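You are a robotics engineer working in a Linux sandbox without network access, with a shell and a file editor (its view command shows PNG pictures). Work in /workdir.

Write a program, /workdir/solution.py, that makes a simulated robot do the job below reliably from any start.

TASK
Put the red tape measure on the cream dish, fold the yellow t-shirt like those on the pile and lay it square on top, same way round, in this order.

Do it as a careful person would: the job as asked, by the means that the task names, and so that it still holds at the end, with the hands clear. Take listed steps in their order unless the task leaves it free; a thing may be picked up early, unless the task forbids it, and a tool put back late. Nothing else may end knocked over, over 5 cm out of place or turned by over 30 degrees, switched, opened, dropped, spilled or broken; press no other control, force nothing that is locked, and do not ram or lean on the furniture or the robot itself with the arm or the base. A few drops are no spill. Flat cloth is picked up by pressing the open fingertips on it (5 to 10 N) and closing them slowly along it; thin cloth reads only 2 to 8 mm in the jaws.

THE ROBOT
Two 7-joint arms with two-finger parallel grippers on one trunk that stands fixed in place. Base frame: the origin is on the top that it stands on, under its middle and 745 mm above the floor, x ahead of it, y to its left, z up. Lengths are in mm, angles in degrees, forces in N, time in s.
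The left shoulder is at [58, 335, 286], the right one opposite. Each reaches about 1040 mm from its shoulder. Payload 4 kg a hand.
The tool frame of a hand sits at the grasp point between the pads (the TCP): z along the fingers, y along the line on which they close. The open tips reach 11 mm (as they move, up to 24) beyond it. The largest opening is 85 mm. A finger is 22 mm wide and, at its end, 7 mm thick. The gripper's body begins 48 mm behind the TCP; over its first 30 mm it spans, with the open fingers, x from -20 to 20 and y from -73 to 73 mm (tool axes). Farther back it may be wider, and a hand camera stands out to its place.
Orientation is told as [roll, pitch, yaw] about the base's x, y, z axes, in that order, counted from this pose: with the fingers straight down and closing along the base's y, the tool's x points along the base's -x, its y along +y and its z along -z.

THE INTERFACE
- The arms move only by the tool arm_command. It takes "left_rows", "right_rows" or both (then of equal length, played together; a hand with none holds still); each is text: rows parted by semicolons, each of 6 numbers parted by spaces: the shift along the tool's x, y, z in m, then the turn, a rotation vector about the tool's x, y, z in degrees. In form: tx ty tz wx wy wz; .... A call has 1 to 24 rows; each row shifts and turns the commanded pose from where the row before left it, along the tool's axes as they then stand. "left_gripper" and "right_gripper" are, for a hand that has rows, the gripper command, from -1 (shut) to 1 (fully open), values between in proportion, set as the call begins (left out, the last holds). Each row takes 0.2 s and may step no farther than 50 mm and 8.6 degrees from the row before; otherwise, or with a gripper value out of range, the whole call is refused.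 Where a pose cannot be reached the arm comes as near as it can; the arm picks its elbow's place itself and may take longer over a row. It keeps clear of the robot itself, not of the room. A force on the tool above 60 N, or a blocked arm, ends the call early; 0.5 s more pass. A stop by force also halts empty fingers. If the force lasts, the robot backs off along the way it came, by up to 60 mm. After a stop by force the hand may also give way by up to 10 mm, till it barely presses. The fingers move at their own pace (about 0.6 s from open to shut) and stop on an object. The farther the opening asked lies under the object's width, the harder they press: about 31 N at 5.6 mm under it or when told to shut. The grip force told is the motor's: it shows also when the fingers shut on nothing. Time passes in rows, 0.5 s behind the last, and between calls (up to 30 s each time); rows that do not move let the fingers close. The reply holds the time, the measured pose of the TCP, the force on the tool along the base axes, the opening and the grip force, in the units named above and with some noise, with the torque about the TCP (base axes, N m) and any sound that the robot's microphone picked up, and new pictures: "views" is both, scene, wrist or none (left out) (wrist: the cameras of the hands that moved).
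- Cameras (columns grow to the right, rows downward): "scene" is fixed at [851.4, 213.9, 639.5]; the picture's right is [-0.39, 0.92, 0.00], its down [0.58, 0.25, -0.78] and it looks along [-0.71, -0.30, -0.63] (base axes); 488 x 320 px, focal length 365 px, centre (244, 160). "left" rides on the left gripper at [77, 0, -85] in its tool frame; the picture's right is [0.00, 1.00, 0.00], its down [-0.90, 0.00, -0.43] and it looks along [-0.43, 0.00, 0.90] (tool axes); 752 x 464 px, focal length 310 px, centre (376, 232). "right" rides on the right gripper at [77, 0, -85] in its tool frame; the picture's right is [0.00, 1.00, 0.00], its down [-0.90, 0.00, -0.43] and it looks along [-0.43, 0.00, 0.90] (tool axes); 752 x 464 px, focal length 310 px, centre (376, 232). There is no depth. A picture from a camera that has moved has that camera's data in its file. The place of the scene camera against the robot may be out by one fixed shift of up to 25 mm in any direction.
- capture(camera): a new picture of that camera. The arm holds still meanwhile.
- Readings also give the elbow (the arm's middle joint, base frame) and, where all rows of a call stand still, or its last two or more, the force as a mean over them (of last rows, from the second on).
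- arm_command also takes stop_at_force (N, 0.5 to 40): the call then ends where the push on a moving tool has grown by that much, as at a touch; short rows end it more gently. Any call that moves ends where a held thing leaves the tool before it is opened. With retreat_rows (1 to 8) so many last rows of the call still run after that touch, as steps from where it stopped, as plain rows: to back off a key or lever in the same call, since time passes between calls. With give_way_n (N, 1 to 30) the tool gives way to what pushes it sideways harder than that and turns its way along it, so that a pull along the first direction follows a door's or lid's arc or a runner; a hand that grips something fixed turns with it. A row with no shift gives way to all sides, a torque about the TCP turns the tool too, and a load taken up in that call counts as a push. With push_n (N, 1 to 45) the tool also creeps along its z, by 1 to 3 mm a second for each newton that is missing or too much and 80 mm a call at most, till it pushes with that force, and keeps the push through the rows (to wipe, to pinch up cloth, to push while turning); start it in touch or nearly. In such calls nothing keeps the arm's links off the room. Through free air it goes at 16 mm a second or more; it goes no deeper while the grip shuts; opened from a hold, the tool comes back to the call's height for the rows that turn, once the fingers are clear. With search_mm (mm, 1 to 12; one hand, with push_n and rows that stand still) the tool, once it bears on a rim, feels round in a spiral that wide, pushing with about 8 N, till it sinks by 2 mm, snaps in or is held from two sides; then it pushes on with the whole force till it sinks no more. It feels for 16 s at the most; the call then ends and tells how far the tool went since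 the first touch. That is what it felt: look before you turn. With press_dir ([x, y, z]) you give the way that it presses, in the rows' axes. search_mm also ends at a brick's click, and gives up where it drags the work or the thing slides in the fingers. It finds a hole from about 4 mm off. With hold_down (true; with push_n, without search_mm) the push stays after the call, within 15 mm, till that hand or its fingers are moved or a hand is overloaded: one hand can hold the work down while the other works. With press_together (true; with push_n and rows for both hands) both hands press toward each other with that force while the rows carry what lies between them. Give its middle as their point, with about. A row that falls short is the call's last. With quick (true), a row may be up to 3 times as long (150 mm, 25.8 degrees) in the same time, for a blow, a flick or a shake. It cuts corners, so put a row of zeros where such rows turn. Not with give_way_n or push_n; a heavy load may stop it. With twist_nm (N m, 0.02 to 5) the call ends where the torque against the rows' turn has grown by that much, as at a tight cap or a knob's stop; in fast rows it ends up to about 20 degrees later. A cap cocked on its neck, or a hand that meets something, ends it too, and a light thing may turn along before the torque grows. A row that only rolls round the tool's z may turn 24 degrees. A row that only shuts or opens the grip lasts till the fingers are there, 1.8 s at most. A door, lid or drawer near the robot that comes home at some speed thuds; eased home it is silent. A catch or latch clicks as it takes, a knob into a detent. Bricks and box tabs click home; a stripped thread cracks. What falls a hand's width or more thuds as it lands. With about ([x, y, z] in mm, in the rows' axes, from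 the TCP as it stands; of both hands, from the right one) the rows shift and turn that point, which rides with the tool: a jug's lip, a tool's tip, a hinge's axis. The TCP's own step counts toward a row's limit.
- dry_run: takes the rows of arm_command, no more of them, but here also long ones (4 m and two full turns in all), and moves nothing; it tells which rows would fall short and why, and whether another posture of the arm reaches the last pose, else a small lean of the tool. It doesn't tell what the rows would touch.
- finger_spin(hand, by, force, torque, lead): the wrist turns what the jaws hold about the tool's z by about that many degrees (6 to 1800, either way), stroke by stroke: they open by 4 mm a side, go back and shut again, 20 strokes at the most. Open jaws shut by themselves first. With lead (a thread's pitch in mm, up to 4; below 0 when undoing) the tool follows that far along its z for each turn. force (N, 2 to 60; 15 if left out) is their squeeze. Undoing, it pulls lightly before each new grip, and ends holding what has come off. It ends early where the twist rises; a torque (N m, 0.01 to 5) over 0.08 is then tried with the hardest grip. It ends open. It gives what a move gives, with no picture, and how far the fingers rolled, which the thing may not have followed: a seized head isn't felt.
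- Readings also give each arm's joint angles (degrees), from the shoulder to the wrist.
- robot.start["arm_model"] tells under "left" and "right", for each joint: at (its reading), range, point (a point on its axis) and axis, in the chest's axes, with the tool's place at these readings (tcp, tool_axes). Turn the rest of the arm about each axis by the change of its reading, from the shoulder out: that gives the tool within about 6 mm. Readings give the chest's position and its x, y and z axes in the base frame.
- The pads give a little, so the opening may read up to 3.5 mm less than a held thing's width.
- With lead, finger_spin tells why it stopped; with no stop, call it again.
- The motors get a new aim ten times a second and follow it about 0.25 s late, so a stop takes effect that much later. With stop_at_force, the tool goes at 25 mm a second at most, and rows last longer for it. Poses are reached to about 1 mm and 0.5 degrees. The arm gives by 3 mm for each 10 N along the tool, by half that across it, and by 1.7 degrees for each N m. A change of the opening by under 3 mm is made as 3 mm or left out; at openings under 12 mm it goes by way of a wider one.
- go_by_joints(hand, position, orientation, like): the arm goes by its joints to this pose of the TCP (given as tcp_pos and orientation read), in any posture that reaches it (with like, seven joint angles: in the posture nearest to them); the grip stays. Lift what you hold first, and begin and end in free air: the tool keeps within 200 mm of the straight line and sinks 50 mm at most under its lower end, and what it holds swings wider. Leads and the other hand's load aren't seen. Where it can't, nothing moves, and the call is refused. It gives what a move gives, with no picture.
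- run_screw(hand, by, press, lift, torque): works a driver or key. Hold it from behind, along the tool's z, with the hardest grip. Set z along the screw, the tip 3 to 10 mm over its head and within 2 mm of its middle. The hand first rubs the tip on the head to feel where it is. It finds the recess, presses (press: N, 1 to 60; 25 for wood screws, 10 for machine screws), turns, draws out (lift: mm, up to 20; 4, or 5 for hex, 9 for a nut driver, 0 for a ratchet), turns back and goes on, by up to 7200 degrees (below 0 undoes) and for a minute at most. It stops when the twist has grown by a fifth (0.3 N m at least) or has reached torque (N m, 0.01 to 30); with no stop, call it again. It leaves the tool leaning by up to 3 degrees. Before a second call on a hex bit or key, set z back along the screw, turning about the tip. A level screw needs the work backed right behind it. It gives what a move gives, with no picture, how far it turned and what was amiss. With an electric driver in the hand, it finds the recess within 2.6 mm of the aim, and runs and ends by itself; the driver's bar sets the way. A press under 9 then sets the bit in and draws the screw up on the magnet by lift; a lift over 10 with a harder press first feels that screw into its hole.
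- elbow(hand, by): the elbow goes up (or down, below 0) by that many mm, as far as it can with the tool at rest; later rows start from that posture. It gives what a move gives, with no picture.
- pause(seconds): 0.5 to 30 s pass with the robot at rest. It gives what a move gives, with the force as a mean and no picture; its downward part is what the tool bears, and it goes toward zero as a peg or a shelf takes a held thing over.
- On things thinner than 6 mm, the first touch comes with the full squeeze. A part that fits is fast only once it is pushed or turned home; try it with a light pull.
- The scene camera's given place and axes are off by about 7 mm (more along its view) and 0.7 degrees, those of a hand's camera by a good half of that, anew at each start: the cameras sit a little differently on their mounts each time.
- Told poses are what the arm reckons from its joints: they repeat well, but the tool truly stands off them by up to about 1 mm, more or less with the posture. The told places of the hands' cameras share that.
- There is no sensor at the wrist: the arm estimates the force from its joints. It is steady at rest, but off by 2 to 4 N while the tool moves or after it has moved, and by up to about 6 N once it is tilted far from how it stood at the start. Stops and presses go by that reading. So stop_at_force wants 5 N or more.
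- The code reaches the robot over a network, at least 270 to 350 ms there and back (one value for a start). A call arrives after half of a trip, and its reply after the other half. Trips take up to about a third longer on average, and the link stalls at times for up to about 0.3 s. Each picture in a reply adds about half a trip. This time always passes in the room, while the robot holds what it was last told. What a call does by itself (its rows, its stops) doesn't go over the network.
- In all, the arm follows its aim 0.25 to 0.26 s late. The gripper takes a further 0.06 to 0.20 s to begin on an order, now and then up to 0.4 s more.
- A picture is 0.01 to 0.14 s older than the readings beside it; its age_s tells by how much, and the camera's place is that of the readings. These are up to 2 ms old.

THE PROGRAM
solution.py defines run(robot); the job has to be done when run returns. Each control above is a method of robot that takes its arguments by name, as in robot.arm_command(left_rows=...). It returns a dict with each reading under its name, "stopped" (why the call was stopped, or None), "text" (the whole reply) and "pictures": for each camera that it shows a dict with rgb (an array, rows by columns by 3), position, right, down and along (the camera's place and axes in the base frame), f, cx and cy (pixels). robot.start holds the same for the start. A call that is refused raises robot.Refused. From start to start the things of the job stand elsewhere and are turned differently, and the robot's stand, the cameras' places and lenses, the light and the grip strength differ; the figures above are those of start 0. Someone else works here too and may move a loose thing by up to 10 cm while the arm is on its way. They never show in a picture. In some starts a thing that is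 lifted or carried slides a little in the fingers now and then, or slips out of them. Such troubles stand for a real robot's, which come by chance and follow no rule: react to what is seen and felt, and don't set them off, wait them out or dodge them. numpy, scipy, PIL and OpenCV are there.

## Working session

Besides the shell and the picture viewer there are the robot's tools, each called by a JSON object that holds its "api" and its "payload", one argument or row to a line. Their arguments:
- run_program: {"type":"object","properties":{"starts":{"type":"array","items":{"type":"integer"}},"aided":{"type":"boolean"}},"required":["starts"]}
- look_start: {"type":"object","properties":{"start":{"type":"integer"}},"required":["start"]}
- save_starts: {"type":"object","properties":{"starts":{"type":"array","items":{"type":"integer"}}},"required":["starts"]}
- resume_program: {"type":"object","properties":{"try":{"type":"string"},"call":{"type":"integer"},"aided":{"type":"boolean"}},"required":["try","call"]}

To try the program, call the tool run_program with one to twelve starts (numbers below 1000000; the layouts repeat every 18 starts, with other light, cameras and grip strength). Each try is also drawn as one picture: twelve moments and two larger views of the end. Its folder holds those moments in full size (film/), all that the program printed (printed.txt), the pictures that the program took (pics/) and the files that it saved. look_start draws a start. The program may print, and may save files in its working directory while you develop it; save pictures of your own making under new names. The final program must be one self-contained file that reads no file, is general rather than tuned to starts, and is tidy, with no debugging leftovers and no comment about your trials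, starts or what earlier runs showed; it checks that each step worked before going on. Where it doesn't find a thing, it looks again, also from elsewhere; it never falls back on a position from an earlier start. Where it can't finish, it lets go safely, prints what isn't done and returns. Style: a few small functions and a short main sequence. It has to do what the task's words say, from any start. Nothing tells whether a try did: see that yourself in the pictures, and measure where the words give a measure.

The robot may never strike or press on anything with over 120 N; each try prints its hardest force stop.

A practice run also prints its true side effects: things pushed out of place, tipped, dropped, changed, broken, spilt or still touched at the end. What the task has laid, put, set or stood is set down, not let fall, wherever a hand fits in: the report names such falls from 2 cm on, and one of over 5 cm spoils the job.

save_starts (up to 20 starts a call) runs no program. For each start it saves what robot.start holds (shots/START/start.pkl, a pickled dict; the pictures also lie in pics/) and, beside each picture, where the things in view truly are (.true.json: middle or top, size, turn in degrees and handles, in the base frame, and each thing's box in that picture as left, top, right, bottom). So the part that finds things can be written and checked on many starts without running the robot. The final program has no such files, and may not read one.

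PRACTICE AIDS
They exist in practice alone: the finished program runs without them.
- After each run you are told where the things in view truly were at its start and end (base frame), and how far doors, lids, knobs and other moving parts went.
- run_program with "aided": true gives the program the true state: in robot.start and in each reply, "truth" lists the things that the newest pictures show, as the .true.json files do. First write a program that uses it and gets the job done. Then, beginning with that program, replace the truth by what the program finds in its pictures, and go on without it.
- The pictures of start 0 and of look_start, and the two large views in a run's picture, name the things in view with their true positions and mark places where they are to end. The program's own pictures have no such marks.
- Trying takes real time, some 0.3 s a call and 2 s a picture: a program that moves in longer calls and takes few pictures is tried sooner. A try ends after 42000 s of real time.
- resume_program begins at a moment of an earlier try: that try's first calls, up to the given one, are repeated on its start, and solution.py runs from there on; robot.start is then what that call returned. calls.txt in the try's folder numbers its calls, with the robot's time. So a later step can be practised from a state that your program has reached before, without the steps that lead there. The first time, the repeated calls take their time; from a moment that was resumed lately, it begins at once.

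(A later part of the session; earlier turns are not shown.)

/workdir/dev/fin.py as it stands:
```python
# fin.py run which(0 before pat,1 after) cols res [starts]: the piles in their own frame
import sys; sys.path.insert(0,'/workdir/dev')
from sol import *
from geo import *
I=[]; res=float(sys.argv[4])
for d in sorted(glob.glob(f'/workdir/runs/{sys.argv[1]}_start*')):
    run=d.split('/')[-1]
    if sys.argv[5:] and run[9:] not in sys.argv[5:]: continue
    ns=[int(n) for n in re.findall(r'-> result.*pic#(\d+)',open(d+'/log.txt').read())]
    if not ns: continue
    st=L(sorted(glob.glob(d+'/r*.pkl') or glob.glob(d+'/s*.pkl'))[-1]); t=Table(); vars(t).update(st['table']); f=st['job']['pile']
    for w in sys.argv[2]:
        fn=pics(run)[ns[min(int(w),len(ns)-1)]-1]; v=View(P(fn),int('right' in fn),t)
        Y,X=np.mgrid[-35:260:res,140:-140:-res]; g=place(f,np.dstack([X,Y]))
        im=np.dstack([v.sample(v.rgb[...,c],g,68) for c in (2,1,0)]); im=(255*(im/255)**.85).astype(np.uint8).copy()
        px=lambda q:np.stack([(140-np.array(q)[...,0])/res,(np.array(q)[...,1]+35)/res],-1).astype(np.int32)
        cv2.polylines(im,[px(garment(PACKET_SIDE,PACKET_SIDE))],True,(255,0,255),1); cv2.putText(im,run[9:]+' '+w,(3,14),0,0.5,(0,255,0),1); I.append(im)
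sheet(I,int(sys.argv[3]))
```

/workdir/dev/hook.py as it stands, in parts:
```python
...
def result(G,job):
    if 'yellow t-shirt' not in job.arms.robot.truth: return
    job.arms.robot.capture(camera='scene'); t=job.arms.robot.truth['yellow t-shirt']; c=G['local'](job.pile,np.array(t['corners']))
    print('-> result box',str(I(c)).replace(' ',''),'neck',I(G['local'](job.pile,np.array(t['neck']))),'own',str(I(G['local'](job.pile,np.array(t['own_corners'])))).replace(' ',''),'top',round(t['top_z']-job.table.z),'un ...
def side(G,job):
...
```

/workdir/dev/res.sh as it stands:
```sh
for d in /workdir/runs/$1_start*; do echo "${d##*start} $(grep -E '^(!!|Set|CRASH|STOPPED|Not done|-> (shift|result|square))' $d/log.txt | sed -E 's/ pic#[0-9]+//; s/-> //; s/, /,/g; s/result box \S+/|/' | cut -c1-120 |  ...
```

{"api": "run_program", "payload": {
  "starts": [126,127,128,129,130,131,241,134,135,137,120,121],
  "aided": true
}}

```text
start 126: the program ran to its end; ended at 597 s after 251 calls; force stops 0; side effects: none; picture: runs/048_start126/film.png
truly, at the start (base frame, mm): red tape measure middle [476.0, 21.0, 5.0], turned -172.0 degrees; cream dish middle [348.0, 204.0, 7.0], turned 157.0 degrees; yellow t-shirt middle [255.0, -157.0, 20.0], its own corners (two of the hem, then the upper outer ends) [[254.0, -138.0, -4.0], [213.0, -191.0, -4.0], [188.0, -225.0, 0.0], [299.0, -69.0, -4.0]], the middle of its top edge [148.0, -200.0, -4.0], 24% lying open; folded yellow t-shirt middle [689.0, 294.0, 43.0]; folded yellow t-shirt middle [685.0, 299.0, 24.0]; folded yellow t-shirt middle [685.0, 291.0, 4.0]
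truly, at the end (base frame, mm): red tape measure middle [351.0, 208.0, 10.0], turned -180.0 degrees; cream dish middle [353.0, 207.0, 7.0], turned 150.0 degrees; yellow t-shirt middle [694.0, 288.0, 48.0], its own corners (two of the hem, then the upper outer ends) [[605.0, 329.0, 53.0], [667.0, 373.0, 55.0], [637.0, 261.0, 44.0], [696.0, 344.0, 55.0]], the middle of its top edge [622.0, 378.0, 50.0], 26% lying open; shallow palm tray middle [447.0, 675.0, 17.0], turned 41.0 degrees; folded yellow t-shirt middle [688.0, 296.0, 30.0]

start 127: the program ran to its end; ended at 636 s after 268 calls; force stops 0; side effects: none; picture: runs/048_start127/film.png
truly, at the start (base frame, mm): red tape measure middle [450.0, 95.0, 4.0], turned -93.0 degrees; cream dish middle [339.0, 229.0, 6.0], turned -112.0 degrees; yellow t-shirt middle [207.0, -80.0, 19.0], its own corners (two of the hem, then the upper outer ends) [[205.0, -61.0, -5.0], [171.0, -119.0, -5.0], [150.0, -156.0, -1.0], [239.0, 14.0, -5.0]], the middle of its top edge [107.0, -137.0, -5.0], 23% lying open; folded yellow t-shirt middle [603.0, 283.0, 42.0]; folded yellow t-shirt middle [600.0, 289.0, 23.0]; folded yellow t-shirt middle [599.0, 280.0, 3.0]
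truly, at the end (base frame, mm): red tape measure middle [345.0, 228.0, 9.0], turned -87.0 degrees; cream dish middle [342.0, 231.0, 6.0], turned -112.0 degrees; yellow t-shirt middle [612.0, 268.0, 46.0], its own corners (two of the hem, then the upper outer ends) [[526.0, 318.0, 44.0], [597.0, 340.0, 41.0], [557.0, 289.0, 50.0], [644.0, 310.0, 48.0]], the middle of its top edge [552.0, 355.0, 51.0], 25% lying open; folded yellow t-shirt middle [602.0, 285.0, 29.0]; shallow palm tray middle [459.0, 621.0, 16.0], turned 37.0 degrees; folded yellow t-shirt middle [599.0, 289.0, 15.0]; folded yellow t-shirt middle [599.0, 280.0, 1.0]

start 128: the program ran to its end; ended at 588 s after 253 calls; force stops 0; side effects: none; picture: runs/048_start128/film.png
truly, at the start (base frame, mm): red tape measure middle [329.0, 73.0, 2.0], turned 110.0 degrees; cream dish middle [439.0, 384.0, 4.0], turned 151.0 degrees; yellow t-shirt middle [206.0, -153.0, 17.0], its own corners (two of the hem, then the upper outer ends) [[203.0, -134.0, -7.0], [170.0, -193.0, -7.0], [150.0, -230.0, -3.0], [236.0, -59.0, -7.0]], the middle of its top edge [107.0, -212.0, -7.0], 24% lying open; folded yellow t-shirt middle [628.0, 213.0, 40.0]; folded yellow t-shirt middle [624.0, 218.0, 21.0]; folded yellow t-shirt middle [624.0, 210.0, 1.0]
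truly, at the end (base frame, mm): red tape measure middle [440.0, 386.0, 7.0], turned 116.0 degrees; cream dish middle [440.0, 384.0, 4.0], turned 151.0 degrees; yellow t-shirt middle [645.0, 191.0, 44.0], its own corners (two of the hem, then the upper outer ends) [[543.0, 240.0, 47.0], [628.0, 283.0, 38.0], [598.0, 169.0, 48.0], [673.0, 240.0, 43.0]], the middle of its top edge [562.0, 274.0, 49.0], 27% lying open; shallow palm tray middle [455.0, 630.0, 14.0], turned 35.0 degrees; folded yellow t-shirt middle [628.0, 214.0, 28.0]

start 129: the program ran to its end; ended at 570 s after 246 calls; force stops 0; side effects: none; picture: runs/048_start129/film.png
truly, at the start (base frame, mm): red tape measure middle [372.0, -95.0, 8.0], turned 83.0 degrees; cream dish middle [353.0, 138.0, 10.0], turned 109.0 degrees; yellow t-shirt middle [199.0, -105.0, 24.0], its own corners (two of the hem, then the upper outer ends) [[193.0, -88.0, -1.0], [170.0, -150.0, -1.0], [156.0, -190.0, 3.0], [214.0, -8.0, -1.0]], the middle of its top edge [111.0, -179.0, -1.0], 24% lying open; folded yellow t-shirt middle [557.0, 324.0, 46.0]; folded yellow t-shirt middle [553.0, 329.0, 27.0]; folded yellow t-shirt middle [555.0, 321.0, 7.0]
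truly, at the end (base frame, mm): red tape measure middle [358.0, 148.0, 13.0], turned 88.0 degrees; cream dish middle [356.0, 141.0, 10.0], turned 113.0 degrees; yellow t-shirt middle [559.0, 321.0, 51.0], its own corners (two of the hem, then the upper outer ends) [[471.0, 350.0, 53.0], [516.0, 367.0, 50.0], [498.0, 291.0, 51.0], [582.0, 382.0, 49.0]], the middle of its top edge [477.0, 402.0, 55.0], 27% lying open; folded yellow t-shirt middle [555.0, 325.0, 33.0]; folded yellow t-shirt middle [551.0, 330.0, 19.0]; folded yellow t-shirt middle [553.0, 321.0, 5.0]; shallow palm tray middle [453.0, 625.0, 20.0], turned 37.0 degrees

start 130: the program ran to its end; ended at 629 s after 269 calls; force stops 0; side effects: none; picture: runs/048_start130/film.png
truly, at the start (base frame, mm): red tape measure middle [351.0, 433.0, 7.0], turned -95.0 degrees; cream dish middle [312.0, 270.0, 8.0], turned 74.0 degrees; yellow t-shirt middle [143.0, -129.0, 22.0], its own corners (two of the hem, then the upper outer ends) [[138.0, -111.0, -2.0], [111.0, -172.0, -2.0], [95.0, -211.0, 2.0], [163.0, -32.0, -2.0]], the middle of its top edge [50.0, -197.0, -2.0], 24% lying open; folded yellow t-shirt middle [606.0, 319.0, 45.0]; folded yellow t-shirt middle [600.0, 322.0, 26.0]; folded yellow t-shirt middle [604.0, 314.0, 6.0]; shallow palm tray middle [301.0, 655.0, 19.0], turned 47.0 degrees
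truly, at the end (base frame, mm): red tape measure middle [315.0, 266.0, 12.0], turned -102.0 degrees; cream dish middle [314.0, 271.0, 8.0], turned 68.0 degrees; yellow t-shirt middle [611.0, 312.0, 49.0], its own corners (two of the hem, then the upper outer ends) [[502.0, 307.0, 56.0], [540.0, 349.0, 47.0], [543.0, 287.0, 47.0], [605.0, 358.0, 49.0]], the middle of its top edge [505.0, 341.0, 50.0], 26% lying open; folded yellow t-shirt middle [604.0, 320.0, 32.0]; folded yellow t-shirt middle [599.0, 322.0, 17.0]; folded yellow t-shirt middle [604.0, 314.0, 3.0]; shallow palm tray middle [301.0, 655.0, 19.0], turned 47.0 degrees

start 131: the program ran to its end; ended at 660 s after 286 calls; force stops 0; side effects: none; picture: runs/048_start131/film.png
truly, at the start (base frame, mm): red tape measure middle [218.0, 134.0, 10.0], turned -77.0 degrees; cream dish middle [326.0, 53.0, 12.0], turned 81.0 degrees; yellow t-shirt middle [121.0, -114.0, 25.0], its own corners (two of the hem, then the upper outer ends) [[113.0, -97.0, 1.0], [95.0, -161.0, 1.0], [84.0, -202.0, 5.0], [128.0, -16.0, 1.0]], the middle of its top edge [38.0, -193.0, 1.0], 24% lying open; folded yellow t-shirt middle [446.0, 302.0, 48.0]; folded yellow t-shirt middle [441.0, 306.0, 29.0]; folded yellow t-shirt middle [443.0, 298.0, 9.0]
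truly, at the end (base frame, mm): red tape measure middle [332.0, 55.0, 15.0], turned -77.0 degrees; cream dish middle [329.0, 56.0, 12.0], turned 83.0 degrees; yellow t-shirt middle [452.0, 295.0, 53.0], its own corners (two of the hem, then the upper outer ends) [[360.0, 319.0, 59.0], [388.0, 359.0, 53.0], [404.0, 249.0, 56.0], [469.0, 370.0, 52.0]], the middle of its top edge [350.0, 350.0, 53.0], 26% lying open; folded yellow t-shirt middle [438.0, 307.0, 35.0]; folded yellow t-shirt middle [439.0, 307.0, 21.0]; folded yellow t-shirt middle [443.0, 298.0, 7.0]; shallow palm tray middle [231.0, 610.0, 22.0], turned 46.0 degrees

start 241: the program ran to its end; ended at 730 s after 319 calls; force stops 0; side effects: none; picture: runs/048_start241/film.png
truly, at the start (base frame, mm): red tape measure middle [139.0, 54.0, 8.0], turned 175.0 degrees; cream dish middle [38.0, 175.0, 10.0], turned -84.0 degrees; yellow t-shirt middle [206.0, -114.0, 24.0], its own corners (two of the hem, then the upper outer ends) [[187.0, -114.0, 0.0], [236.0, -158.0, 0.0], [268.0, -186.0, 4.0], [120.0, -65.0, -1.0]], the middle of its top edge [241.0, -224.0, 0.0], 24% lying open; folded yellow t-shirt middle [194.0, 525.0, 47.0]
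truly, at the end (base frame, mm): red tape measure middle [31.0, 182.0, 13.0], turned -179.0 degrees; cream dish middle [30.0, 184.0, 10.0], turned -77.0 degrees; yellow t-shirt middle [195.0, 522.0, 52.0], its own corners (two of the hem, then the upper outer ends) [[115.0, 463.0, 61.0], [101.0, 528.0, 57.0], [177.0, 478.0, 49.0], [167.0, 551.0, 51.0]], the middle of its top edge [92.0, 504.0, 59.0], 25% lying open; folded yellow t-shirt middle [192.0, 525.0, 35.0]; folded yellow t-shirt middle [186.0, 525.0, 20.0]; folded yellow t-shirt middle [194.0, 520.0, 5.0]

start 134: the program ran to its end; ended at 589 s after 244 calls; force stops 0; side effects: none; picture: runs/048_start134/film.png
truly, at the start (base frame, mm): red tape measure middle [540.0, 144.0, 6.0], turned -147.0 degrees; cream dish middle [327.0, 413.0, 8.0], turned -58.0 degrees; yellow t-shirt middle [210.0, -1.0, 22.0], its own corners (two of the hem, then the upper outer ends) [[202.0, 16.0, -2.0], [188.0, -49.0, -2.0], [180.0, -91.0, 2.0], [210.0, 98.0, -3.0]], the middle of its top edge [134.0, -86.0, -2.0], 24% lying open; folded yellow t-shirt middle [636.0, 299.0, 45.0]; folded yellow t-shirt middle [632.0, 304.0, 25.0]; shallow palm tray middle [394.0, 726.0, 19.0], turned 42.0 degrees; folded yellow t-shirt middle [633.0, 296.0, 6.0]
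truly, at the end (base frame, mm): red tape measure middle [331.0, 410.0, 11.0], turned -147.0 degrees; cream dish middle [327.0, 413.0, 8.0], turned -58.0 degrees; yellow t-shirt middle [652.0, 283.0, 49.0], its own corners (two of the hem, then the upper outer ends) [[552.0, 327.0, 52.0], [612.0, 362.0, 53.0], [589.0, 252.0, 52.0], [672.0, 343.0, 45.0]], the middle of its top edge [568.0, 357.0, 52.0], 25% lying open; folded yellow t-shirt middle [636.0, 300.0, 32.0]; folded yellow t-shirt middle [632.0, 304.0, 18.0]; folded yellow t-shirt middle [633.0, 296.0, 3.0]

start 135: the program ran to its end; ended at 636 s after 286 calls; force stops 0; side effects: none; picture: runs/048_start135/film.png
truly, at the start (base frame, mm): red tape measure middle [401.0, 179.0, 10.0], turned 53.0 degrees; cream dish middle [253.0, 258.0, 11.0], turned -130.0 degrees; yellow t-shirt middle [257.0, -137.0, 25.0], its own corners (two of the hem, then the upper outer ends) [[247.0, -121.0, 1.0], [239.0, -187.0, 1.0], [235.0, -229.0, 5.0], [248.0, -39.0, 1.0]], the middle of its top edge [188.0, -229.0, 1.0], 24% lying open; folded yellow t-shirt middle [530.0, 435.0, 48.0]; folded yellow t-shirt middle [525.0, 439.0, 29.0]; folded yellow t-shirt middle [528.0, 431.0, 9.0]
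truly, at the end (base frame, mm): red tape measure middle [258.0, 260.0, 15.0], turned 53.0 degrees; cream dish middle [254.0, 259.0, 11.0], turned -130.0 degrees; yellow t-shirt middle [531.0, 429.0, 52.0], its own corners (two of the hem, then the upper outer ends) [[427.0, 432.0, 57.0], [477.0, 489.0, 54.0], [487.0, 393.0, 49.0], [526.0, 457.0, 50.0]], the middle of its top edge [442.0, 490.0, 56.0], 28% lying open; folded yellow t-shirt middle [528.0, 437.0, 35.0]; folded yellow t-shirt middle [524.0, 440.0, 21.0]; folded yellow t-shirt middle [527.0, 432.0, 7.0]

start 137: the program ran to its end; ended at 622 s after 266 calls; force stops 0; side effects: none; picture: runs/048_start137/film.png
truly, at the start (base frame, mm): red tape measure middle [388.0, -2.0, 3.0], turned -95.0 degrees; cream dish middle [330.0, 186.0, 4.0], turned 43.0 degrees; yellow t-shirt middle [182.0, -80.0, 18.0], its own corners (two of the hem, then the upper outer ends) [[169.0, -65.0, -6.0], [170.0, -132.0, -6.0], [171.0, -174.0, -2.0], [161.0, 17.0, -7.0]], the middle of its top edge [125.0, -180.0, -6.0], 24% lying open; folded yellow t-shirt middle [587.0, 361.0, 41.0]; folded yellow t-shirt middle [583.0, 365.0, 21.0]; folded yellow t-shirt middle [585.0, 357.0, 2.0]
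truly, at the end (base frame, mm): red tape measure middle [333.0, 187.0, 8.0], turned -93.0 degrees; cream dish middle [331.0, 189.0, 4.0], turned 43.0 degrees; yellow t-shirt middle [592.0, 358.0, 46.0], its own corners (two of the hem, then the upper outer ends) [[494.0, 364.0, 50.0], [531.0, 415.0, 42.0], [538.0, 319.0, 42.0], [603.0, 400.0, 47.0]], the middle of its top edge [496.0, 414.0, 50.0], 26% lying open; folded yellow t-shirt middle [585.0, 363.0, 28.0]; folded yellow t-shirt middle [581.0, 366.0, 13.0]; folded yellow t-shirt middle [584.0, 357.0, -1.0]; shallow palm tray middle [347.0, 658.0, 15.0], turned 47.0 degrees

start 120: the program ran to its end; ended at 546 s after 237 calls; force stops 0; side effects: none; picture: runs/048_start120/film.png
truly, at the start (base frame, mm): red tape measure middle [339.0, 34.0, 7.0], turned -49.0 degrees; cream dish middle [219.0, 361.0, 8.0], turned -59.0 degrees; yellow t-shirt middle [241.0, -99.0, 22.0], its own corners (two of the hem, then the upper outer ends) [[235.0, -81.0, -2.0], [212.0, -144.0, -2.0], [198.0, -184.0, 2.0], [256.0, -1.0, -3.0]], the middle of its top edge [153.0, -173.0, -2.0], 24% lying open; folded yellow t-shirt middle [601.0, 249.0, 45.0]; folded yellow t-shirt middle [597.0, 253.0, 25.0]; folded yellow t-shirt middle [599.0, 245.0, 6.0]
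truly, at the end (base frame, mm): red tape measure middle [223.0, 357.0, 12.0], turned -48.0 degrees; cream dish middle [219.0, 362.0, 8.0], turned -59.0 degrees; yellow t-shirt middle [611.0, 245.0, 49.0], its own corners (two of the hem, then the upper outer ends) [[516.0, 258.0, 54.0], [540.0, 301.0, 54.0], [560.0, 197.0, 50.0], [606.0, 311.0, 46.0]], the middle of its top edge [514.0, 296.0, 51.0], 26% lying open; folded yellow t-shirt middle [601.0, 250.0, 32.0]; shallow palm tray middle [367.0, 653.0, 19.0], turned 45.0 degrees; folded yellow t-shirt middle [596.0, 254.0, 17.0]; folded yellow t-shirt middle [599.0, 245.0, 3.0]

start 121: the program ran to its end; ended at 634 s after 272 calls; force stops 0; side effects: none; picture: runs/048_start121/film.png
truly, at the start (base frame, mm): red tape measure middle [363.0, 380.0, 3.0], turned -46.0 degrees; cream dish middle [345.0, 124.0, 5.0], turned -52.0 degrees; yellow t-shirt middle [159.0, -57.0, 18.0], its own corners (two of the hem, then the upper outer ends) [[155.0, -38.0, -6.0], [128.0, -99.0, -6.0], [111.0, -138.0, -2.0], [180.0, 40.0, -6.0]], the middle of its top edge [67.0, -124.0, -6.0], 24% lying open; folded yellow t-shirt middle [623.0, 371.0, 41.0]; folded yellow t-shirt middle [618.0, 375.0, 22.0]; folded yellow t-shirt middle [620.0, 367.0, 2.0]; shallow palm tray middle [346.0, 711.0, 15.0], turned 45.0 degrees
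truly, at the end (base frame, mm): red tape measure middle [349.0, 128.0, 8.0], turned -45.0 degrees; cream dish middle [346.0, 127.0, 5.0], turned -55.0 degrees; yellow t-shirt middle [631.0, 364.0, 45.0], its own corners (two of the hem, then the upper outer ends) [[533.0, 386.0, 49.0], [579.0, 439.0, 46.0], [573.0, 327.0, 46.0], [645.0, 427.0, 43.0]], the middle of its top edge [536.0, 432.0, 47.0], 27% lying open; folded yellow t-shirt middle [618.0, 373.0, 28.0]; folded yellow t-shirt middle [615.0, 376.0, 13.0]; folded yellow t-shirt middle [617.0, 367.0, 0.0]
```

```bash
cd /workdir/dev; bash res.sh 048 | sed -E 's/\[\(\(10,20.*100\)\)\]/A/; s/ under \S+//g'; for d in ../runs/048*; do echo "${d##*start} $(grep -E '^-> result' $d/log.txt | sed -E 's/-> result box//; s/neck.*//; s/, /,/g' | tr '\n' '|')"; done; python3 fin.py 048 01 8 1.3
```

```text
120 !! A shift [-2,-13] | neck [-1,23] own [[36,28],[-13,29],[62,105],[-53,85]] top 94 | neck [4,8] own [[36,30],[-14,28],[64,100],[-57,79]] top 72 square True 
121 !! A shift [-3,-22] | neck [1,69] own [[42,34],[-26,42],[59,110],[-58,101]] top 112 | neck [-4,3] own [[36,26],[-34,35],[63,92],[-60,97]] top 78 square True 
126 !! A shift [-6,-20] | neck [-7,36] own [[35,25],[-45,46],[54,98],[-52,100]] top 117 | neck [-17,3] own [[30,24],[-44,39],[58,94],[-43,80]] top 83 square True 
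127 !! [] shift [1,-15] | neck [-7,66] own [[41,37],[-31,63],[33,80],[-45,117]] top 114 | neck [-4,21] own [[39,35],[-32,60],[31,77],[-52,112]] top 72 square True 
128 !! [] shift [-4,-23] | neck [6,20] own [[43,27],[-49,59],[47,121],[-52,120]] top 100 | neck [4,19] own [[41,31],[-51,58],[50,120],[-54,120]] top 75 square True 
129 !! [] shift [-1,-23] | neck [-8,68] own [[35,32],[-13,52],[52,110],[-63,105]] top 113 | neck [-14,-2] own [[30,25],[-11,50],[61,82],[-63,93]] top 74 square False Not done: the t-shirt does not lie folded and square on the pile. 
130 !! [] shift [10,-10] | neck [12,20] own [[44,26],[-10,38],[44,63],[-42,98]] top 112 | neck [9,6] own [[42,15],[-11,36],[46,60],[-42,94]] top 72 square True 
131 !! A Setback: the tape measure was missed shift [1,-19] | neck [5,26] own [[32,35],[-19,39],[62,116],[-67,102]] top 112 | neck [7,6] own [[29,30],[-20,34],[66,104],[-71,97]] top 74 square True 
134 !! [] shift [-5,-22] | neck [4,69] own [[39,27],[-29,50],[67,109],[-54,106]] top 115 | neck [4,19] own [[37,27],[-30,48],[67,105],[-56,105]] top 74 square True 
135 !! A shift [8,-18] | neck [-1,63] own [[56,28],[-23,46],[53,101],[-18,104]] top 113 | neck [-4,5] own [[53,22],[-21,35],[56,93],[-19,94]] top 75 square True 
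137 !! [] shift [8,-20] | neck [-1,48] own [[42,31],[-21,40],[58,93],[-41,114]] top 114 | neck [-5,4] own [[40,26],[-22,34],[59,86],[-44,105]] top 75 square True 
241 !! A shift [4,-17] | neck [7,22] own [[52,21],[-13,24],[39,88],[-22,91]] top 106 | neck [3,4] own [[47,20],[-19,17],[43,83],[-31,85]] top 78 square True 
120  [[-102,207],[-77,16],[91,34],[72,228]] | [[-103,203],[-80,10],[89,27],[70,224]] |
121  [[-90,223],[-85,31],[94,34],[80,227]] | [[-82,222],[-87,16],[88,19],[90,209]] |
126  [[-86,223],[-85,28],[86,25],[85,216]] | [[-85,218],[-91,15],[79,15],[90,206]] |
127  [[-84,40],[91,45],[78,224],[-84,217]] | [[-78,17],[94,39],[78,224],[-93,210]] |
128  [[-89,229],[-82,31],[96,32],[95,227]] | [[-92,231],[-82,26],[95,33],[94,230]] |
129  [[-93,217],[-83,35],[90,27],[75,219]] | [[-83,211],[-89,8],[71,-6],[86,197]] |
130  [[-90,210],[-82,22],[86,27],[78,219]] | [[-87,208],[-85,15],[93,21],[80,209]] |
131  [[-84,223],[-81,32],[88,33],[79,229]] | [[-83,218],[-72,7],[59,-5],[79,222]] |
134  [[-74,232],[-82,42],[91,31],[89,224]] | [[-83,222],[-79,31],[91,30],[87,222]] |
135  [[-95,215],[-79,20],[103,30],[88,224]] | [[-100,202],[-85,7],[102,20],[92,209]] |
137  [[-98,209],[-75,25],[94,35],[74,225]] | [[-96,205],[-78,1],[93,25],[76,210]] |
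241  [[-84,201],[-70,23],[99,18],[85,197]] | [[-88,201],[-81,5],[95,11],[80,189]] |
```

View /workdir/dev/v.png

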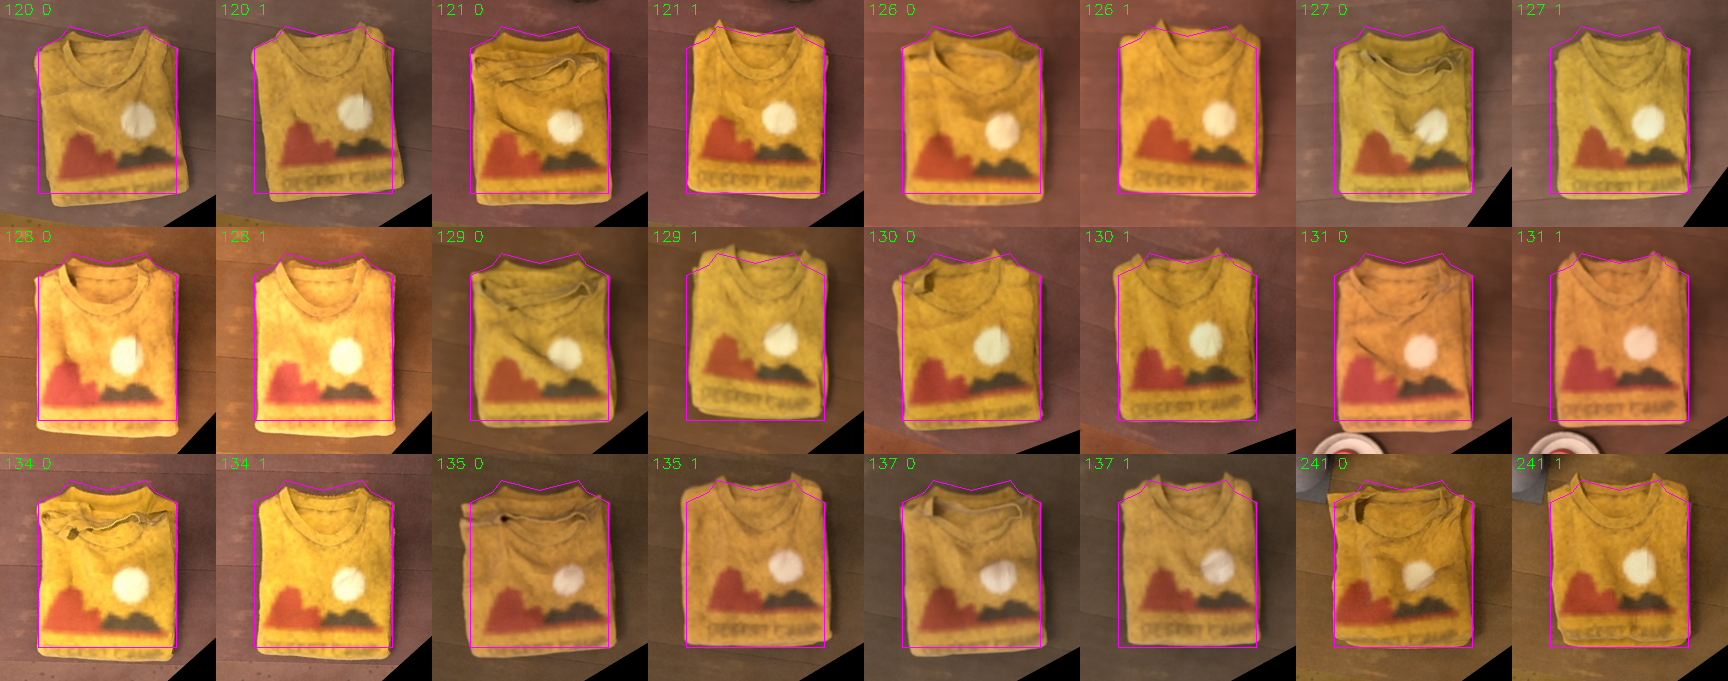

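```bash
cd /workdir/dev; cat parts/b_vision.py parts/c_table.py
```

```text
# ---------------------------------------------------------------- pictures

def disc(radius):
    return cv2.getStructuringElement(cv2.MORPH_ELLIPSE, (2 * radius + 1, 2 * radius + 1))


def grown(mask, radius):
    return cv2.dilate(mask.astype(np.uint8), disc(radius)) > 0


def rings(mask):
    """The rim of each patch of the mask, as indices."""
    return [tuple(ring[:, 0, ::-1].T) for ring in cv2.findContours(mask.astype(np.uint8), cv2.RETR_EXTERNAL, cv2.CHAIN_APPROX_NONE)[0]]


def unshaded(image):
    """The image rebuilt from its sharp edges alone, which takes soft shadows out."""
    across, down = np.diff(image, axis=1, append=image[:, -1:]), np.diff(image, axis=0, append=image[-1:])
    sharp = grown(np.hypot(across, down) > 0.06, 1)
    source = np.diff(across * sharp, axis=1, prepend=0) + np.diff(down * sharp, axis=0, prepend=0)
    rows, columns = (2 * np.cos(np.pi * np.arange(n) / n) - 2 for n in image.shape)
    laplace = rows[:, None] + columns
    laplace[0, 0] = 1
    return idctn(dctn(source) / laplace)


def past_fingers(shape):
    """The pixels of a hand's camera that the open fingers do not hide."""
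    half = np.array([(2, 2), (2, 385), (100, 345), (170, 312), (228, 268), (290, 268), (290, 350), (268, 415)])
    polygon = np.vstack([half, (half * [-1, 1] + [shape[1] - 1, 0])[::-1]])
    return cv2.fillPoly(np.zeros(shape, np.uint8), [polygon.astype(np.int32)], 1) > 0


class View:
    """A picture from a hand's camera, with heights counted from the table."""

    def __init__(self, picture, hand, table):
        self.hand, self.table, self.position = hand, table, np.array(picture["position"])
        self.axes = np.array([picture["right"], picture["down"], picture["along"]])
        self.focal, self.centre = picture["f"], np.array([picture["cx"], picture["cy"]]) - 0.5
        self.rgb = picture["rgb"]
        red, green, blue = cv2.split(np.log(cv2.GaussianBlur(self.rgb.astype(np.float32), (0, 0), 1.3) + 3))
        self.redness, self.yellowness = red - green, green - blue
        self.paleness, self.cloth = blue, unshaded(2 * green - blue)
        self.ground = self.at_height(np.dstack(np.indices(red.shape)[::-1]), 0)
        self.clear = past_fingers(red.shape)

    @property
    def eye(self):
        return self.position + self.table.camera_shifts[self.hand] @ self.axes - [0, 0, self.table.z]

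    def at_height(self, pixels, height):
        rays = (pixels - self.centre) / self.focal @ self.axes[:2] + self.axes[2]
        return self.eye[:2] + rays[..., :2] * (height - self.eye[2]) / np.minimum(rays[..., 2:], -0.01)

    def sample(self, image, points, height=0):
        """The image's values at a grid of places, and 0 where they are out of view."""
        ahead = (points - self.eye[:2]) @ self.axes[:, :2].T + (height - self.eye[2]) * self.axes[:, 2]
        pixels = self.centre + self.focal * ahead[..., :2] / np.maximum(ahead[..., 2:], 1)
        return cv2.remap(image.astype(np.float32), pixels.astype(np.float32), None, cv2.INTER_LINEAR)

    def slant(self, points):
        return norm(points[..., :2] - self.eye[:2], axis=-1) / self.eye[2]

    def on_table(self):
        return self.clear & (self.table.margin(self.ground) > 3)

    def wood(self, image, percentile):
        """The image's value on the bare top."""
        warmth = (self.redness + self.yellowness) * self.on_table() * (self.rgb[..., 0] > 40)
        warm = warmth > np.clip(np.percentile(warmth, 99) / 4, 0.2, 0.4)
        return np.percentile(image[warm], percentile) if warm.any() else np.inf

    def blobs(self, mask, height, least_area):
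        """For each patch of the mask on the table: its outline at that height, and its pixels."""
        mask = cv2.morphologyEx((mask & self.on_table()).astype(np.uint8), cv2.MORPH_OPEN, disc(2))
        for contour in cv2.findContours(mask, cv2.RETR_EXTERNAL, cv2.CHAIN_APPROX_NONE)[0]:
            outline = self.at_height(contour[:, 0], height)
            if area(outline) > least_area:
                yield outline, cv2.drawContours(np.zeros_like(mask), [contour], 0, 1, -1) > 0

    def red(self):
        """The pixels of the tape measure, and of the red rock printed on the shirts' fronts."""
        redder, yellower = (image - self.wood(image, 30) for image in (self.redness, self.yellowness))
        return (redder > np.maximum(0.4, yellower / 2)) & self.on_table()

    def rock(self, cloth):
        """The pixels of a shirt that belong to the rock in its print."""
        return cloth & (self.redness > np.median(self.redness[cloth]) + 0.33)

    def cloths(self, height=4):
        """The yellow garments, as blobs."""
        level, red = self.cloth - self.wood(self.cloth, 12), grown(self.red(), 4)
        for _, inside in self.blobs((level > 0.55) & (self.yellowness > 0.55), height, 2500):
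            around = grown(inside, 3)
            ring = grown(inside, 14) & ~around & self.on_table()
            wood = np.median(level[ring]) if ring.any() else 0
            cut = wood + min((np.median(level[inside]) - wood) / 2, 0.7)
            yellow = self.yellowness > 0.6 * np.median(self.yellowness[inside])
            hull = cv2.fillConvexPoly(np.zeros(inside.shape, np.uint8), cv2.convexHull(cv2.findNonZero(inside.astype(np.uint8))), 1)
            yield from self.blobs(around & yellow & (level > cut) | red & (hull > 0), height, 2500)

    def rounds(self, image, radius, height, least_step):
        """The middle of the round thing of that size, if there is one, at whose rim the image steps down all around."""
        cell, band = 2.0, 7
        grid = self.eye[:2] + np.dstack(np.mgrid[-500:500:cell, -500:500:cell])
        plan, offsets = self.sample(image, grid, height), cell * np.dstack(np.mgrid[-34:35, -34:35])
        rim, sectors, steps = norm(offsets, axis=-1) - radius, heading(offsets) % 360 // 30, []
        for sector in range(12):
            inner, outer = ((sectors == sector) & (np.abs(rim - side * band / 2) < band / 2) for side in (-1, 1))
            steps.append(cv2.filter2D(plan, -1, inner / inner.sum() - outer / outer.sum()))
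        whole = ~grown(self.sample(self.clear, grid, height) < 0.5, int(radius / cell)) & (self.table.margin(grid) > 0)
        step = np.sort(steps, 0)[1:7].mean(0) * whole * (clearance(grid, FEET + self.table.things.get("pile", [])) > radius - 10)
        return [grid[step == step.max()][0]] if step.max() > least_step else []

    def tapes(self):
        return self.rounds(self.redness + (self.paleness - self.yellowness.clip(max=0.7)) / 4, TAPE_RADIUS, TAPE_HEIGHT - 5, 0.15)

    def dishes(self):
        return self.rounds(self.paleness, DISH_RADIUS, DISH_HEIGHT - 1, 0.33)

    def piles(self):
        """Each folded shirt that lies face up: its middle, and the heading away from its collar."""
        for outline, inside in self.cloths(PILE_HEIGHT - 8):
            rock = np.argwhere(self.rock(inside))[:, ::-1]
            if len(rock) > 30 and 25000 < area(outline) < 70000:
                guess = heading(self.at_height(rock, PILE_HEIGHT).mean(0) - centroid(outline)) + 45
                frame, agreement = fit(self.table, outline, garment(PACKET_SIDE, PACKET_SIDE), guess + np.array([-20, 0, 20]))
                if agreement > 0.5:
                    yield shifted(frame, (0, FOLDED_LENGTH / 2))


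class Chart:
    """A plan of the cloth on the table; each cell is taken from the view that sees it most steeply."""

    def __init__(self, table):
        self.grid = np.dstack(np.mgrid[-200:1000:2.0, -900:900:2.0])
        self.beside_pile = clearance(self.grid, table.things["pile"]) > 12
        self.slant = np.where(table.margin(self.grid) > 3, np.inf, 0)
        self.cloth, self.print = np.zeros((2, *self.slant.shape), np.uint8)

    def add(self, view, height):
        cloth, rock = np.zeros((2, *view.clear.shape), bool)
        for _, inside in view.cloths():
            cloth |= inside
            rock |= view.rock(inside)
        slant = view.slant(self.grid)
        better = (view.sample(view.clear, self.grid, height) > 0.9) & (slant < np.minimum(self.slant, 0.9))
        self.slant[better] = slant[better]
        for plan, mask in ((self.cloth, cloth), (self.print, rock)):
            plan[better] = (self.beside_pile & (view.sample(mask, self.grid, height) > 0.5))[better]

    def garment_near(self, spot):
        """Its outline, those points of it that border on what was not seen, and whether its print shows."""
        cloth = cv2.morphologyEx(self.cloth, cv2.MORPH_OPEN, disc(2))
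        large = [ring for ring in rings(cloth) if area(self.grid[ring]) > 12000]
        if not large:
            return None, [], False
        ring = max(large, key=lambda ring: depth_in(self.grid[ring], spot))
        return self.grid[ring], self.grid[ring][grown(self.slant == np.inf, 2)[ring]], self.print.sum() > 100


# ---------------------------------------------------------------- the table and the room on it

def clearance(points, discs):
    discs = np.array(discs, float)
    return (norm(points[..., None, :2] - discs[:, :2], axis=-1) - discs[:, 2]).min(-1)


def colour_steps(view, grid):
    """For each cell of the table's plane: the strength (to 1) and doubled direction of a step in colour."""
    red, green, blue = cv2.split(np.log(cv2.blur(cv2.medianBlur(view.rgb, 7).astype(np.float32), (3, 3)) + 6))
    seen = ~grown(view.sample(view.clear, grid) < 0.5, 3)
    step = 0
    for channel in (green, 2 * (red - green), green - blue):
        along_x, along_y = np.gradient(cv2.GaussianBlur(view.sample(channel, grid), (0, 0), 0.8))
        step = step + (along_x + 1j * along_y) ** 2
    return seen * np.clip(np.abs(step) ** 0.5 / 0.03 - 1, 0, 1) * np.exp(1j * np.angle(step))


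def beside_arm(shoulders, wrists, points):
    """How far the points lie from the lines between shoulders and wrists, seen from above."""
    arms, offsets = wrists - shoulders, points - shoulders
    along = np.clip((offsets * arms).sum(-1) / (arms ** 2 + 1).sum(-1), 0, 1)
    return norm(offsets - along[..., None] * arms, axis=-1)


def remoteness(hand, spots, sway=None, height=0):
    """How hard it is for a hand to work at these spots, upright or else leaning along the sway."""
    shifts = np.zeros(1) if sway is None else np.arange(-160, 161, 40)
    wrists = spots[..., None, :] + (0 if sway is None else shifts[:, None] * sway[..., None, :])
    reach = norm(wrists - SHOULDERS[hand, :2], axis=-1)
    trunk = lack(112 - beside_arm(SHOULDERS[hand, :2], wrists, 0)) + lack(70 - wrists[..., 0])
    arm = lack(262 - np.hypot(reach, height)) / 2 + lack(reach - 690) / 2 + trunk
    return (arm + (shifts / 80) ** 2).min(-1) + 3 * lack(74 - clearance(spots, FEET))


def awkwardness(pairs, height=0):
    """How hard it is for the left and the right hand to work at these pairs of spots together."""
    others = pairs[..., ::-1, :]
    in_the_way = lack(140 - beside_arm(SHOULDERS[:, :2], pairs, others)).sum(-1)
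    crossed = lack(10 + (norm(pairs - SHOULDERS[:, :2], axis=-1) - norm(others - SHOULDERS[:, :2], axis=-1)).sum(-1))
    line = unit(pairs - others)[..., 0, :]
    return in_the_way + crossed + sum(remoteness(hand, pairs[..., hand, :], line, height) for hand in (LEFT, RIGHT))


def outward_twists(pairs):
    """How far each wrist must turn from the middle of its range for its camera to face away from the other hand."""
    line = wrap(heading(pairs[..., LEFT, :] - pairs[..., RIGHT, :]) - 90)
    return 90 + SIDE * (line[..., None] - heading(pairs - SHOULDERS[:, :2]))


def handling(frames, holds, first_hands=(LEFT, RIGHT), height=0):
    """The awkwardness of a series of two-handed holds in each frame; first_hands may take the first spot of each."""
    pairs = place(frames[:, None, None], holds)
    return np.min([awkwardness(pairs[:, :, ::SIDE[hand]], height).sum(-1) for hand in first_hands], 0)


class Table:
    """The top's height in the base frame, its edges as outward normals and distances, and what stands on it."""

    def __init__(self):
        self.z, self.normals, self.distances = -4.0, vec(np.arange(0, 360, 90)), np.full(4, 1200.0)
        self.things, self.camera_shifts = {"robot": FEET}, np.zeros((2, 3))

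    def margin(self, points):
        return (self.distances - points @ self.normals.T).min(-1)

    def inside(self, points):
        return points[self.margin(points) > 7]

    def discs(self):
        return np.array([disc for discs in self.things.values() for disc in discs], float)

    def room(self, points):
        return np.minimum(self.margin(points), clearance(points, self.discs()))

    def spots(self, spacing):
        """Places all over the part of the top that the hands reach."""
        spots = np.array(list(product(range(30, 850, spacing), range(-750, 751, spacing))), float)
        return spots[(self.margin(spots) > 50) & (np.minimum(remoteness(LEFT, spots), remoteness(RIGHT, spots)) < 10)]

    def lookouts(self):
        return [spot for spot in np.array(list(product((250.0, 520.0), (0, 280, -280, 560, -560)))) if self.margin(spot) > -50]

    def crowding(self, frames, zone, may_overhang=False):
        """How far a convex zone of each frame runs into things or over the edge."""
        sides, discs = ConvexHull(zone).equations, self.discs()
        outside = (local(frames[:, None], discs) @ sides[:, :2].T + sides[:, 2]).max(-1)
        gaps = [(outside - discs[:, 2]).min(-1)]
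        if not may_overhang:
            gaps.append(self.margin(place(frames[:, None], zone)).min(-1))
        return sum(lack(10 - gap) + lack(50 - gap) / 40 for gap in gaps)

    def best_site(self, cost):
        """The frame on the table with the least cost, and that cost."""
        spots = self.spots(40)
        frames = np.vstack([np.c_[spots - LENGTH / 2 * vec(turn), np.full(len(spots), turn)] for turn in range(0, 360, 20)])
        starts = frames[np.argsort(cost(frames))[:8]]
        return min((minimise(cost, start, (16, 16, 6), 3) for start in starts), key=lambda found: found[1])

    def find_edges(self, views, shortest):
        """An edge is a long straight step in colour that two views put in the same place."""
        cell = 4.0
        grid = np.dstack(np.mgrid[-500:1100:cell, -1000:1000:cell])
        steps = np.array([colour_steps(view, grid) for view in views])
        marked = (np.abs(steps) > 0.2).sum(0) >= 2
        points, steps = grid[marked], steps[:, marked]
        best = (0, self.normals, self.distances)
        for angle in np.arange(0, 90, 0.5):
            normals, distances, total = vec(angle + np.arange(0, 360, 90)), [], 0
            for normal in normals:
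                agree = np.clip(4 * (steps / complex(*normal) ** 2).real - 3 * np.abs(steps), 0, 1)
                least = max(normal @ foot[:2] + foot[2] for foot in FEET) - 15
                edges = np.arange(least, least + 900, cell)
                length = cell * np.histogram(points @ normal, edges, weights=np.sort(agree, 0)[-2])[0]
                length = np.convolve(length, [0.25, 0.5, 0.25], "same")
                first = np.argmax(length > max(shortest, 0.6 * length.max()))
                peak = first + np.argmax(length[first:first + 4])
                distances.append(edges[peak] + cell / 2 if length[peak] > shortest else 1200.0)
                total += length[peak]
            best = max(best, (total, normals, np.array(distances)), key=lambda found: found[0])
        _, self.normals, self.distances = best

    def find_clutter(self, views):
        """Notes as an obstacle whatever else no view shows as plain wood."""
        grid = np.dstack(np.mgrid[100:800:5.0, -800:800:5.0])
        contrast = np.full(grid.shape[:2], np.nan)
        for view in views:
            red = cv2.medianBlur(view.rgb, 5)[..., 0] + np.float32(6)
            seen = (view.sample(view.clear, grid, 30) > 0.9) & (view.slant(grid) < 1.5)
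            contrast[seen] = np.fmin(contrast, view.sample(cv2.dilate(red, disc(5)) / cv2.erode(red, disc(5)), grid, 30))[seen]
        for ring in rings((contrast > 1.42) & (self.margin(grid) > 25) & (clearance(grid, self.discs()) > 45)):
            if area(grid[ring]) > 900:
                self.things.setdefault("clutter", []).extend((*spot, 20) for spot in resample(grid[ring], 40))
```

```bash
cd /workdir/dev; cat parts/f_things.py; python3 t19.py 048 | cut -d'|' -f1
```

```text
# ---------------------------------------------------------------- finding things

OUT_OF_GLARE = 240


class Job:
    """What is known of the room."""

    def __init__(self, robot):
        self.table = Table()
        self.arms = Arms(robot, self.table)
        self.views, self.stages = [], []
        self.dish = self.home = self.parking = self.pile = self.shirt = None
        self.plus_hand = LEFT  # the hand on the +x side of the shirt as it lies face down


def locate(job, finder, name, hints=()):
    """The finder's result from above: at the hints, where the survey saw it, then anywhere on the table."""
    def seen_from(spot):
        view = job.arms.look(spot)
        return sorted(finder(view), key=view.slant)

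    sightings = [(view.slant(found), found) for view in job.views for found in finder(view)]
    sightings = [found for _, found in sorted(sightings, key=lambda sighting: sighting[0])]
    for spot in (*hints, *sightings[:3], *job.table.lookouts()):
        for _ in range(3):
            found = seen_from(spot) or seen_from(spot[:2] - (0, np.copysign(OUT_OF_GLARE, spot[1])))
            if not found:
                break
            if norm(found[0][:2] - spot[:2]) < 20:
                return found[0]
            spot = found[0]
    raise Setback(f"the {name} was not found")


def locate_dish(job, *hints):
    job.dish = locate(job, View.dishes, "dish", hints)
    job.table.things["dish"] = [(*job.dish, DISH_RADIUS)]


def locate_pile(job, *hints):
    job.pile = shifted(locate(job, View.piles, "pile", hints), (0, -FOLDED_LENGTH / 2))
    job.table.things["pile"] = [(*place(job.pile, spot), 58) for spot in product((-42, 42), (55, 112, 170))]
    sides = place(job.pile, [(-HALF_WIDTH, 100), (HALF_WIDTH, 100)])
    job.plus_hand = min((LEFT, RIGHT), key=lambda hand: (norm(sides[::SIDE[hand]] - SHOULDERS[:, :2], axis=1) ** 4).sum())


def locate_shirt(job):
    """Begins with the yellowest thing that the survey saw off the pile."""
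    blobs = [(np.median(view.yellowness[inside]), centroid(outline)) for view in job.views for outline, inside in view.cloths(25)
             if area(outline) > 10000 and clearance(centroid(outline), job.table.things["pile"]) > 60]
    spot = max(blobs, key=lambda blob: blob[0], default=(0, job.table.spots(100).mean(0)))[1]
    examine(job, np.array([*spot, 0]), [(0, 0)])


def feel_table(job):
    arms, spots = job.arms, job.table.spots(30)
    spot = spots[np.argmax(np.minimum(job.table.room(spots), 110) - remoteness(LEFT, spots) - norm(spots - (380, 200), axis=1) / 20)]
    yaw = easy_yaw(LEFT, spot, 180)
    arms.approach({LEFT: pose(spot, 130, yaw)}, 40)
    arms.move({LEFT: [pose(spot, height, yaw) for height in (60, 35)]})
    arms.move({LEFT: [pose(spot, -20, yaw)]}, step=3, stop_at_force=6)
    arms.stay([LEFT], 6, push_n=6)
    if abs(arms.poses[LEFT, 2]) < 15:
        job.table.z += arms.poses[LEFT, 2]
    arms.take(arms.reading)


def calibrate(job, hand, tape):
    """Finds how the hand's camera sits on its mount: turned by half a turn, it must see a thing in the same place."""
    finder, thing = min((View.dishes, job.dish), (View.tapes, tape), key=lambda option: remoteness(hand, option[1]))
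    axes, found = [], []
    for turn in (90, -90):
        job.arms.approach({hand: pose(thing, 240, heading(thing - SHOULDERS[hand, :2]) + 180 + turn)})
        view = job.arms.view(hand)
        axes.append(view.axes[:, :2].T)
        found += [spot for spot in finder(view) if norm(spot - thing) < 30]
    if len(found) == 2:
        job.table.camera_shifts[hand] += np.linalg.pinv(axes[0] - axes[1]) @ (found[1] - found[0])


def survey(job):
    job.views.clear()
    for spot, yaw in (((380, 300), 180), ((340, 270), 265), ((420, 250), 95), ((330, 150), 150)):
        job.arms.approach({hand: pose((spot[0], spot[1] * SIDE[hand]), 410, 180 + (yaw - 180) * SIDE[hand]) for hand in (LEFT, RIGHT)})
        for hand in (LEFT, RIGHT):
            job.views.append(job.arms.view(hand))
    for shortest in (200, 300):  # a side of the pile can pass for a short edge
        job.table.find_edges(job.views, shortest)
        if any(list(view.piles()) for view in job.views):
            break
    locate_pile(job)
    locate_dish(job)
    tape = locate(job, View.tapes, "tape measure")
    locate_shirt(job)
    middle, radius = cv2.minEnclosingCircle(job.shirt.outline.astype(np.float32))
    job.table.things.update(shirt=[(*middle, radius - 10)], tape=[(*tape, TAPE_RADIUS)])
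    job.table.find_clutter(job.views)
    feel_table(job)
    for hand in (LEFT, RIGHT):
        calibrate(job, hand, tape)
    del job.table.things["tape"]
    return True


# ---------------------------------------------------------------- the tape measure and the dish

PUSH_FROM = 72


def hover_over(job, hand, finder, thing, offset, yaw):
    """Holds the hand over a thing, at that offset, and returns where its own camera sees the thing."""
    job.arms.approach({hand: pose(thing + offset, HOVER, yaw)})
    seen = min(finder(job.arms.view(hand)), key=lambda found: norm(found - thing), default=None)
    if seen is None or norm(seen - thing) > 20:
        raise Setback("a thing is not where it was")
    return seen


def move_tape(job, tape):
    arms = job.arms
    options = [{hand: [pose(spot, 5, easy_yaw(hand, (tape + job.dish) / 2, yaw)) for spot in (tape, job.dish)]}
               for hand in (LEFT, RIGHT) for yaw in range(0, 360, 30)]
    (hand, (pick, drop)), = arms.easiest(options).items()
    pick[:2] = hover_over(job, hand, View.tapes, tape, 0, pick[3])
    cloth = job.table.things["pile"] + job.table.things.get("shirt", [])
    lift = 45 if clearance(np.linspace(tape, job.dish, 20), cloth).min() > TAPE_RADIUS else 90
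    arms.move({hand: [pose(pick, height, pick[3]) for height in (70, 42, 30)]}, 80)
    arms.move({hand: [pose(pick, 4, pick[3])]}, stop_at_force=8)
    if arms.poses[hand, 2] > 12:
        raise Setback("the fingers came down on something")
    arms.stay([hand], 2, 40)
    if not 45 < arms.read(hand, "gripper_width") < 64:
        raise Setback("the tape measure was missed")
    arms.holding.add(hand)
    arms.move({hand: [pose(pick, lift, pick[3]), pose(drop, lift, drop[3]), pose(drop, 38, drop[3])]}, step=30)
    arms.move({hand: [pose(drop, 3, drop[3])]}, step=3, stop_at_force=5)
    if arms.poses[hand, 2] > DISH_HEIGHT - 1:
        arms.move({hand: [pose(drop, lift, drop[3]), pose(pick, lift, pick[3]), pose(pick, 38, pick[3])]}, step=30)
        arms.move({hand: [pose(pick, 3, pick[3])]}, step=3, stop_at_force=5)
    arms.holding.clear()
    arms.stay([hand], 1, 66)


def put_tape_on_dish(job):
    locate_dish(job, job.dish)
    seen = list(job.arms.look(job.dish).tapes())
    tape = locate(job, View.tapes, "tape measure", seen)
    if norm(tape - job.dish) < DISH_RADIUS - TAPE_RADIUS - 8:
        job.table.things.pop("shirt", None)
        return True
    move_tape(job, tape)


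def slide_dish(job, goal):
    """Pushes the dish over the table, with its rim between the open fingers."""
    arms = job.arms
    locate_dish(job, job.dish)
    if norm(goal - job.dish) < 18:
        return True
    way = unit(goal - job.dish)
    options = [choice for hand in (LEFT, RIGHT)
               for choice in half_turns({hand: [pose(spot - 65 * way, 9, heading(way)) for spot in (job.dish, goal)]})]
    (hand, path), = arms.easiest(options).items()
    yaw = path[0, 3]
    behind = hover_over(job, hand, View.dishes, job.dish, -20 * way, yaw) - PUSH_FROM * way
    arms.move({hand: [pose(behind, height, yaw) for height in (100, 55, 36)]}, 60)
    arms.move({hand: [pose(behind, 9, yaw)]}, stop_at_force=8)
    if arms.poses[hand, 2] > DISH_HEIGHT - 6:
        raise Setback("the fingers came down on something")
    job.dish = goal
    arms.move({hand: [pose(goal - back * way, 9, yaw) for back in (DISH_RADIUS + 2, PUSH_FROM)]}, step=16)


048_120 [4,8] over [15,11] rock [21,158] 
048_121 [-4,3] over [5,11] rock [35,151] 
048_126 [-17,3] over [8,10] rock [31,149] 
048_127 [-4,21] over [1,9] rock [29,162] 
048_128 [4,19] over [3,24] rock [33,173] 
048_129 [-14,-2] over [5,13] rock [34,138] 
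048_130 [9,6] over [9,8] rock [38,160] 
048_131 [7,6] over [1,9] rock [40,157] 
048_134 [4,19] over [3,15] rock [36,170] 
048_135 [-4,5] over [11,13] rock [26,148] 
048_137 [-5,4] over [5,13] rock [25,149] 
048_241 [3,4] over [8,12] rock [42,154] 
```

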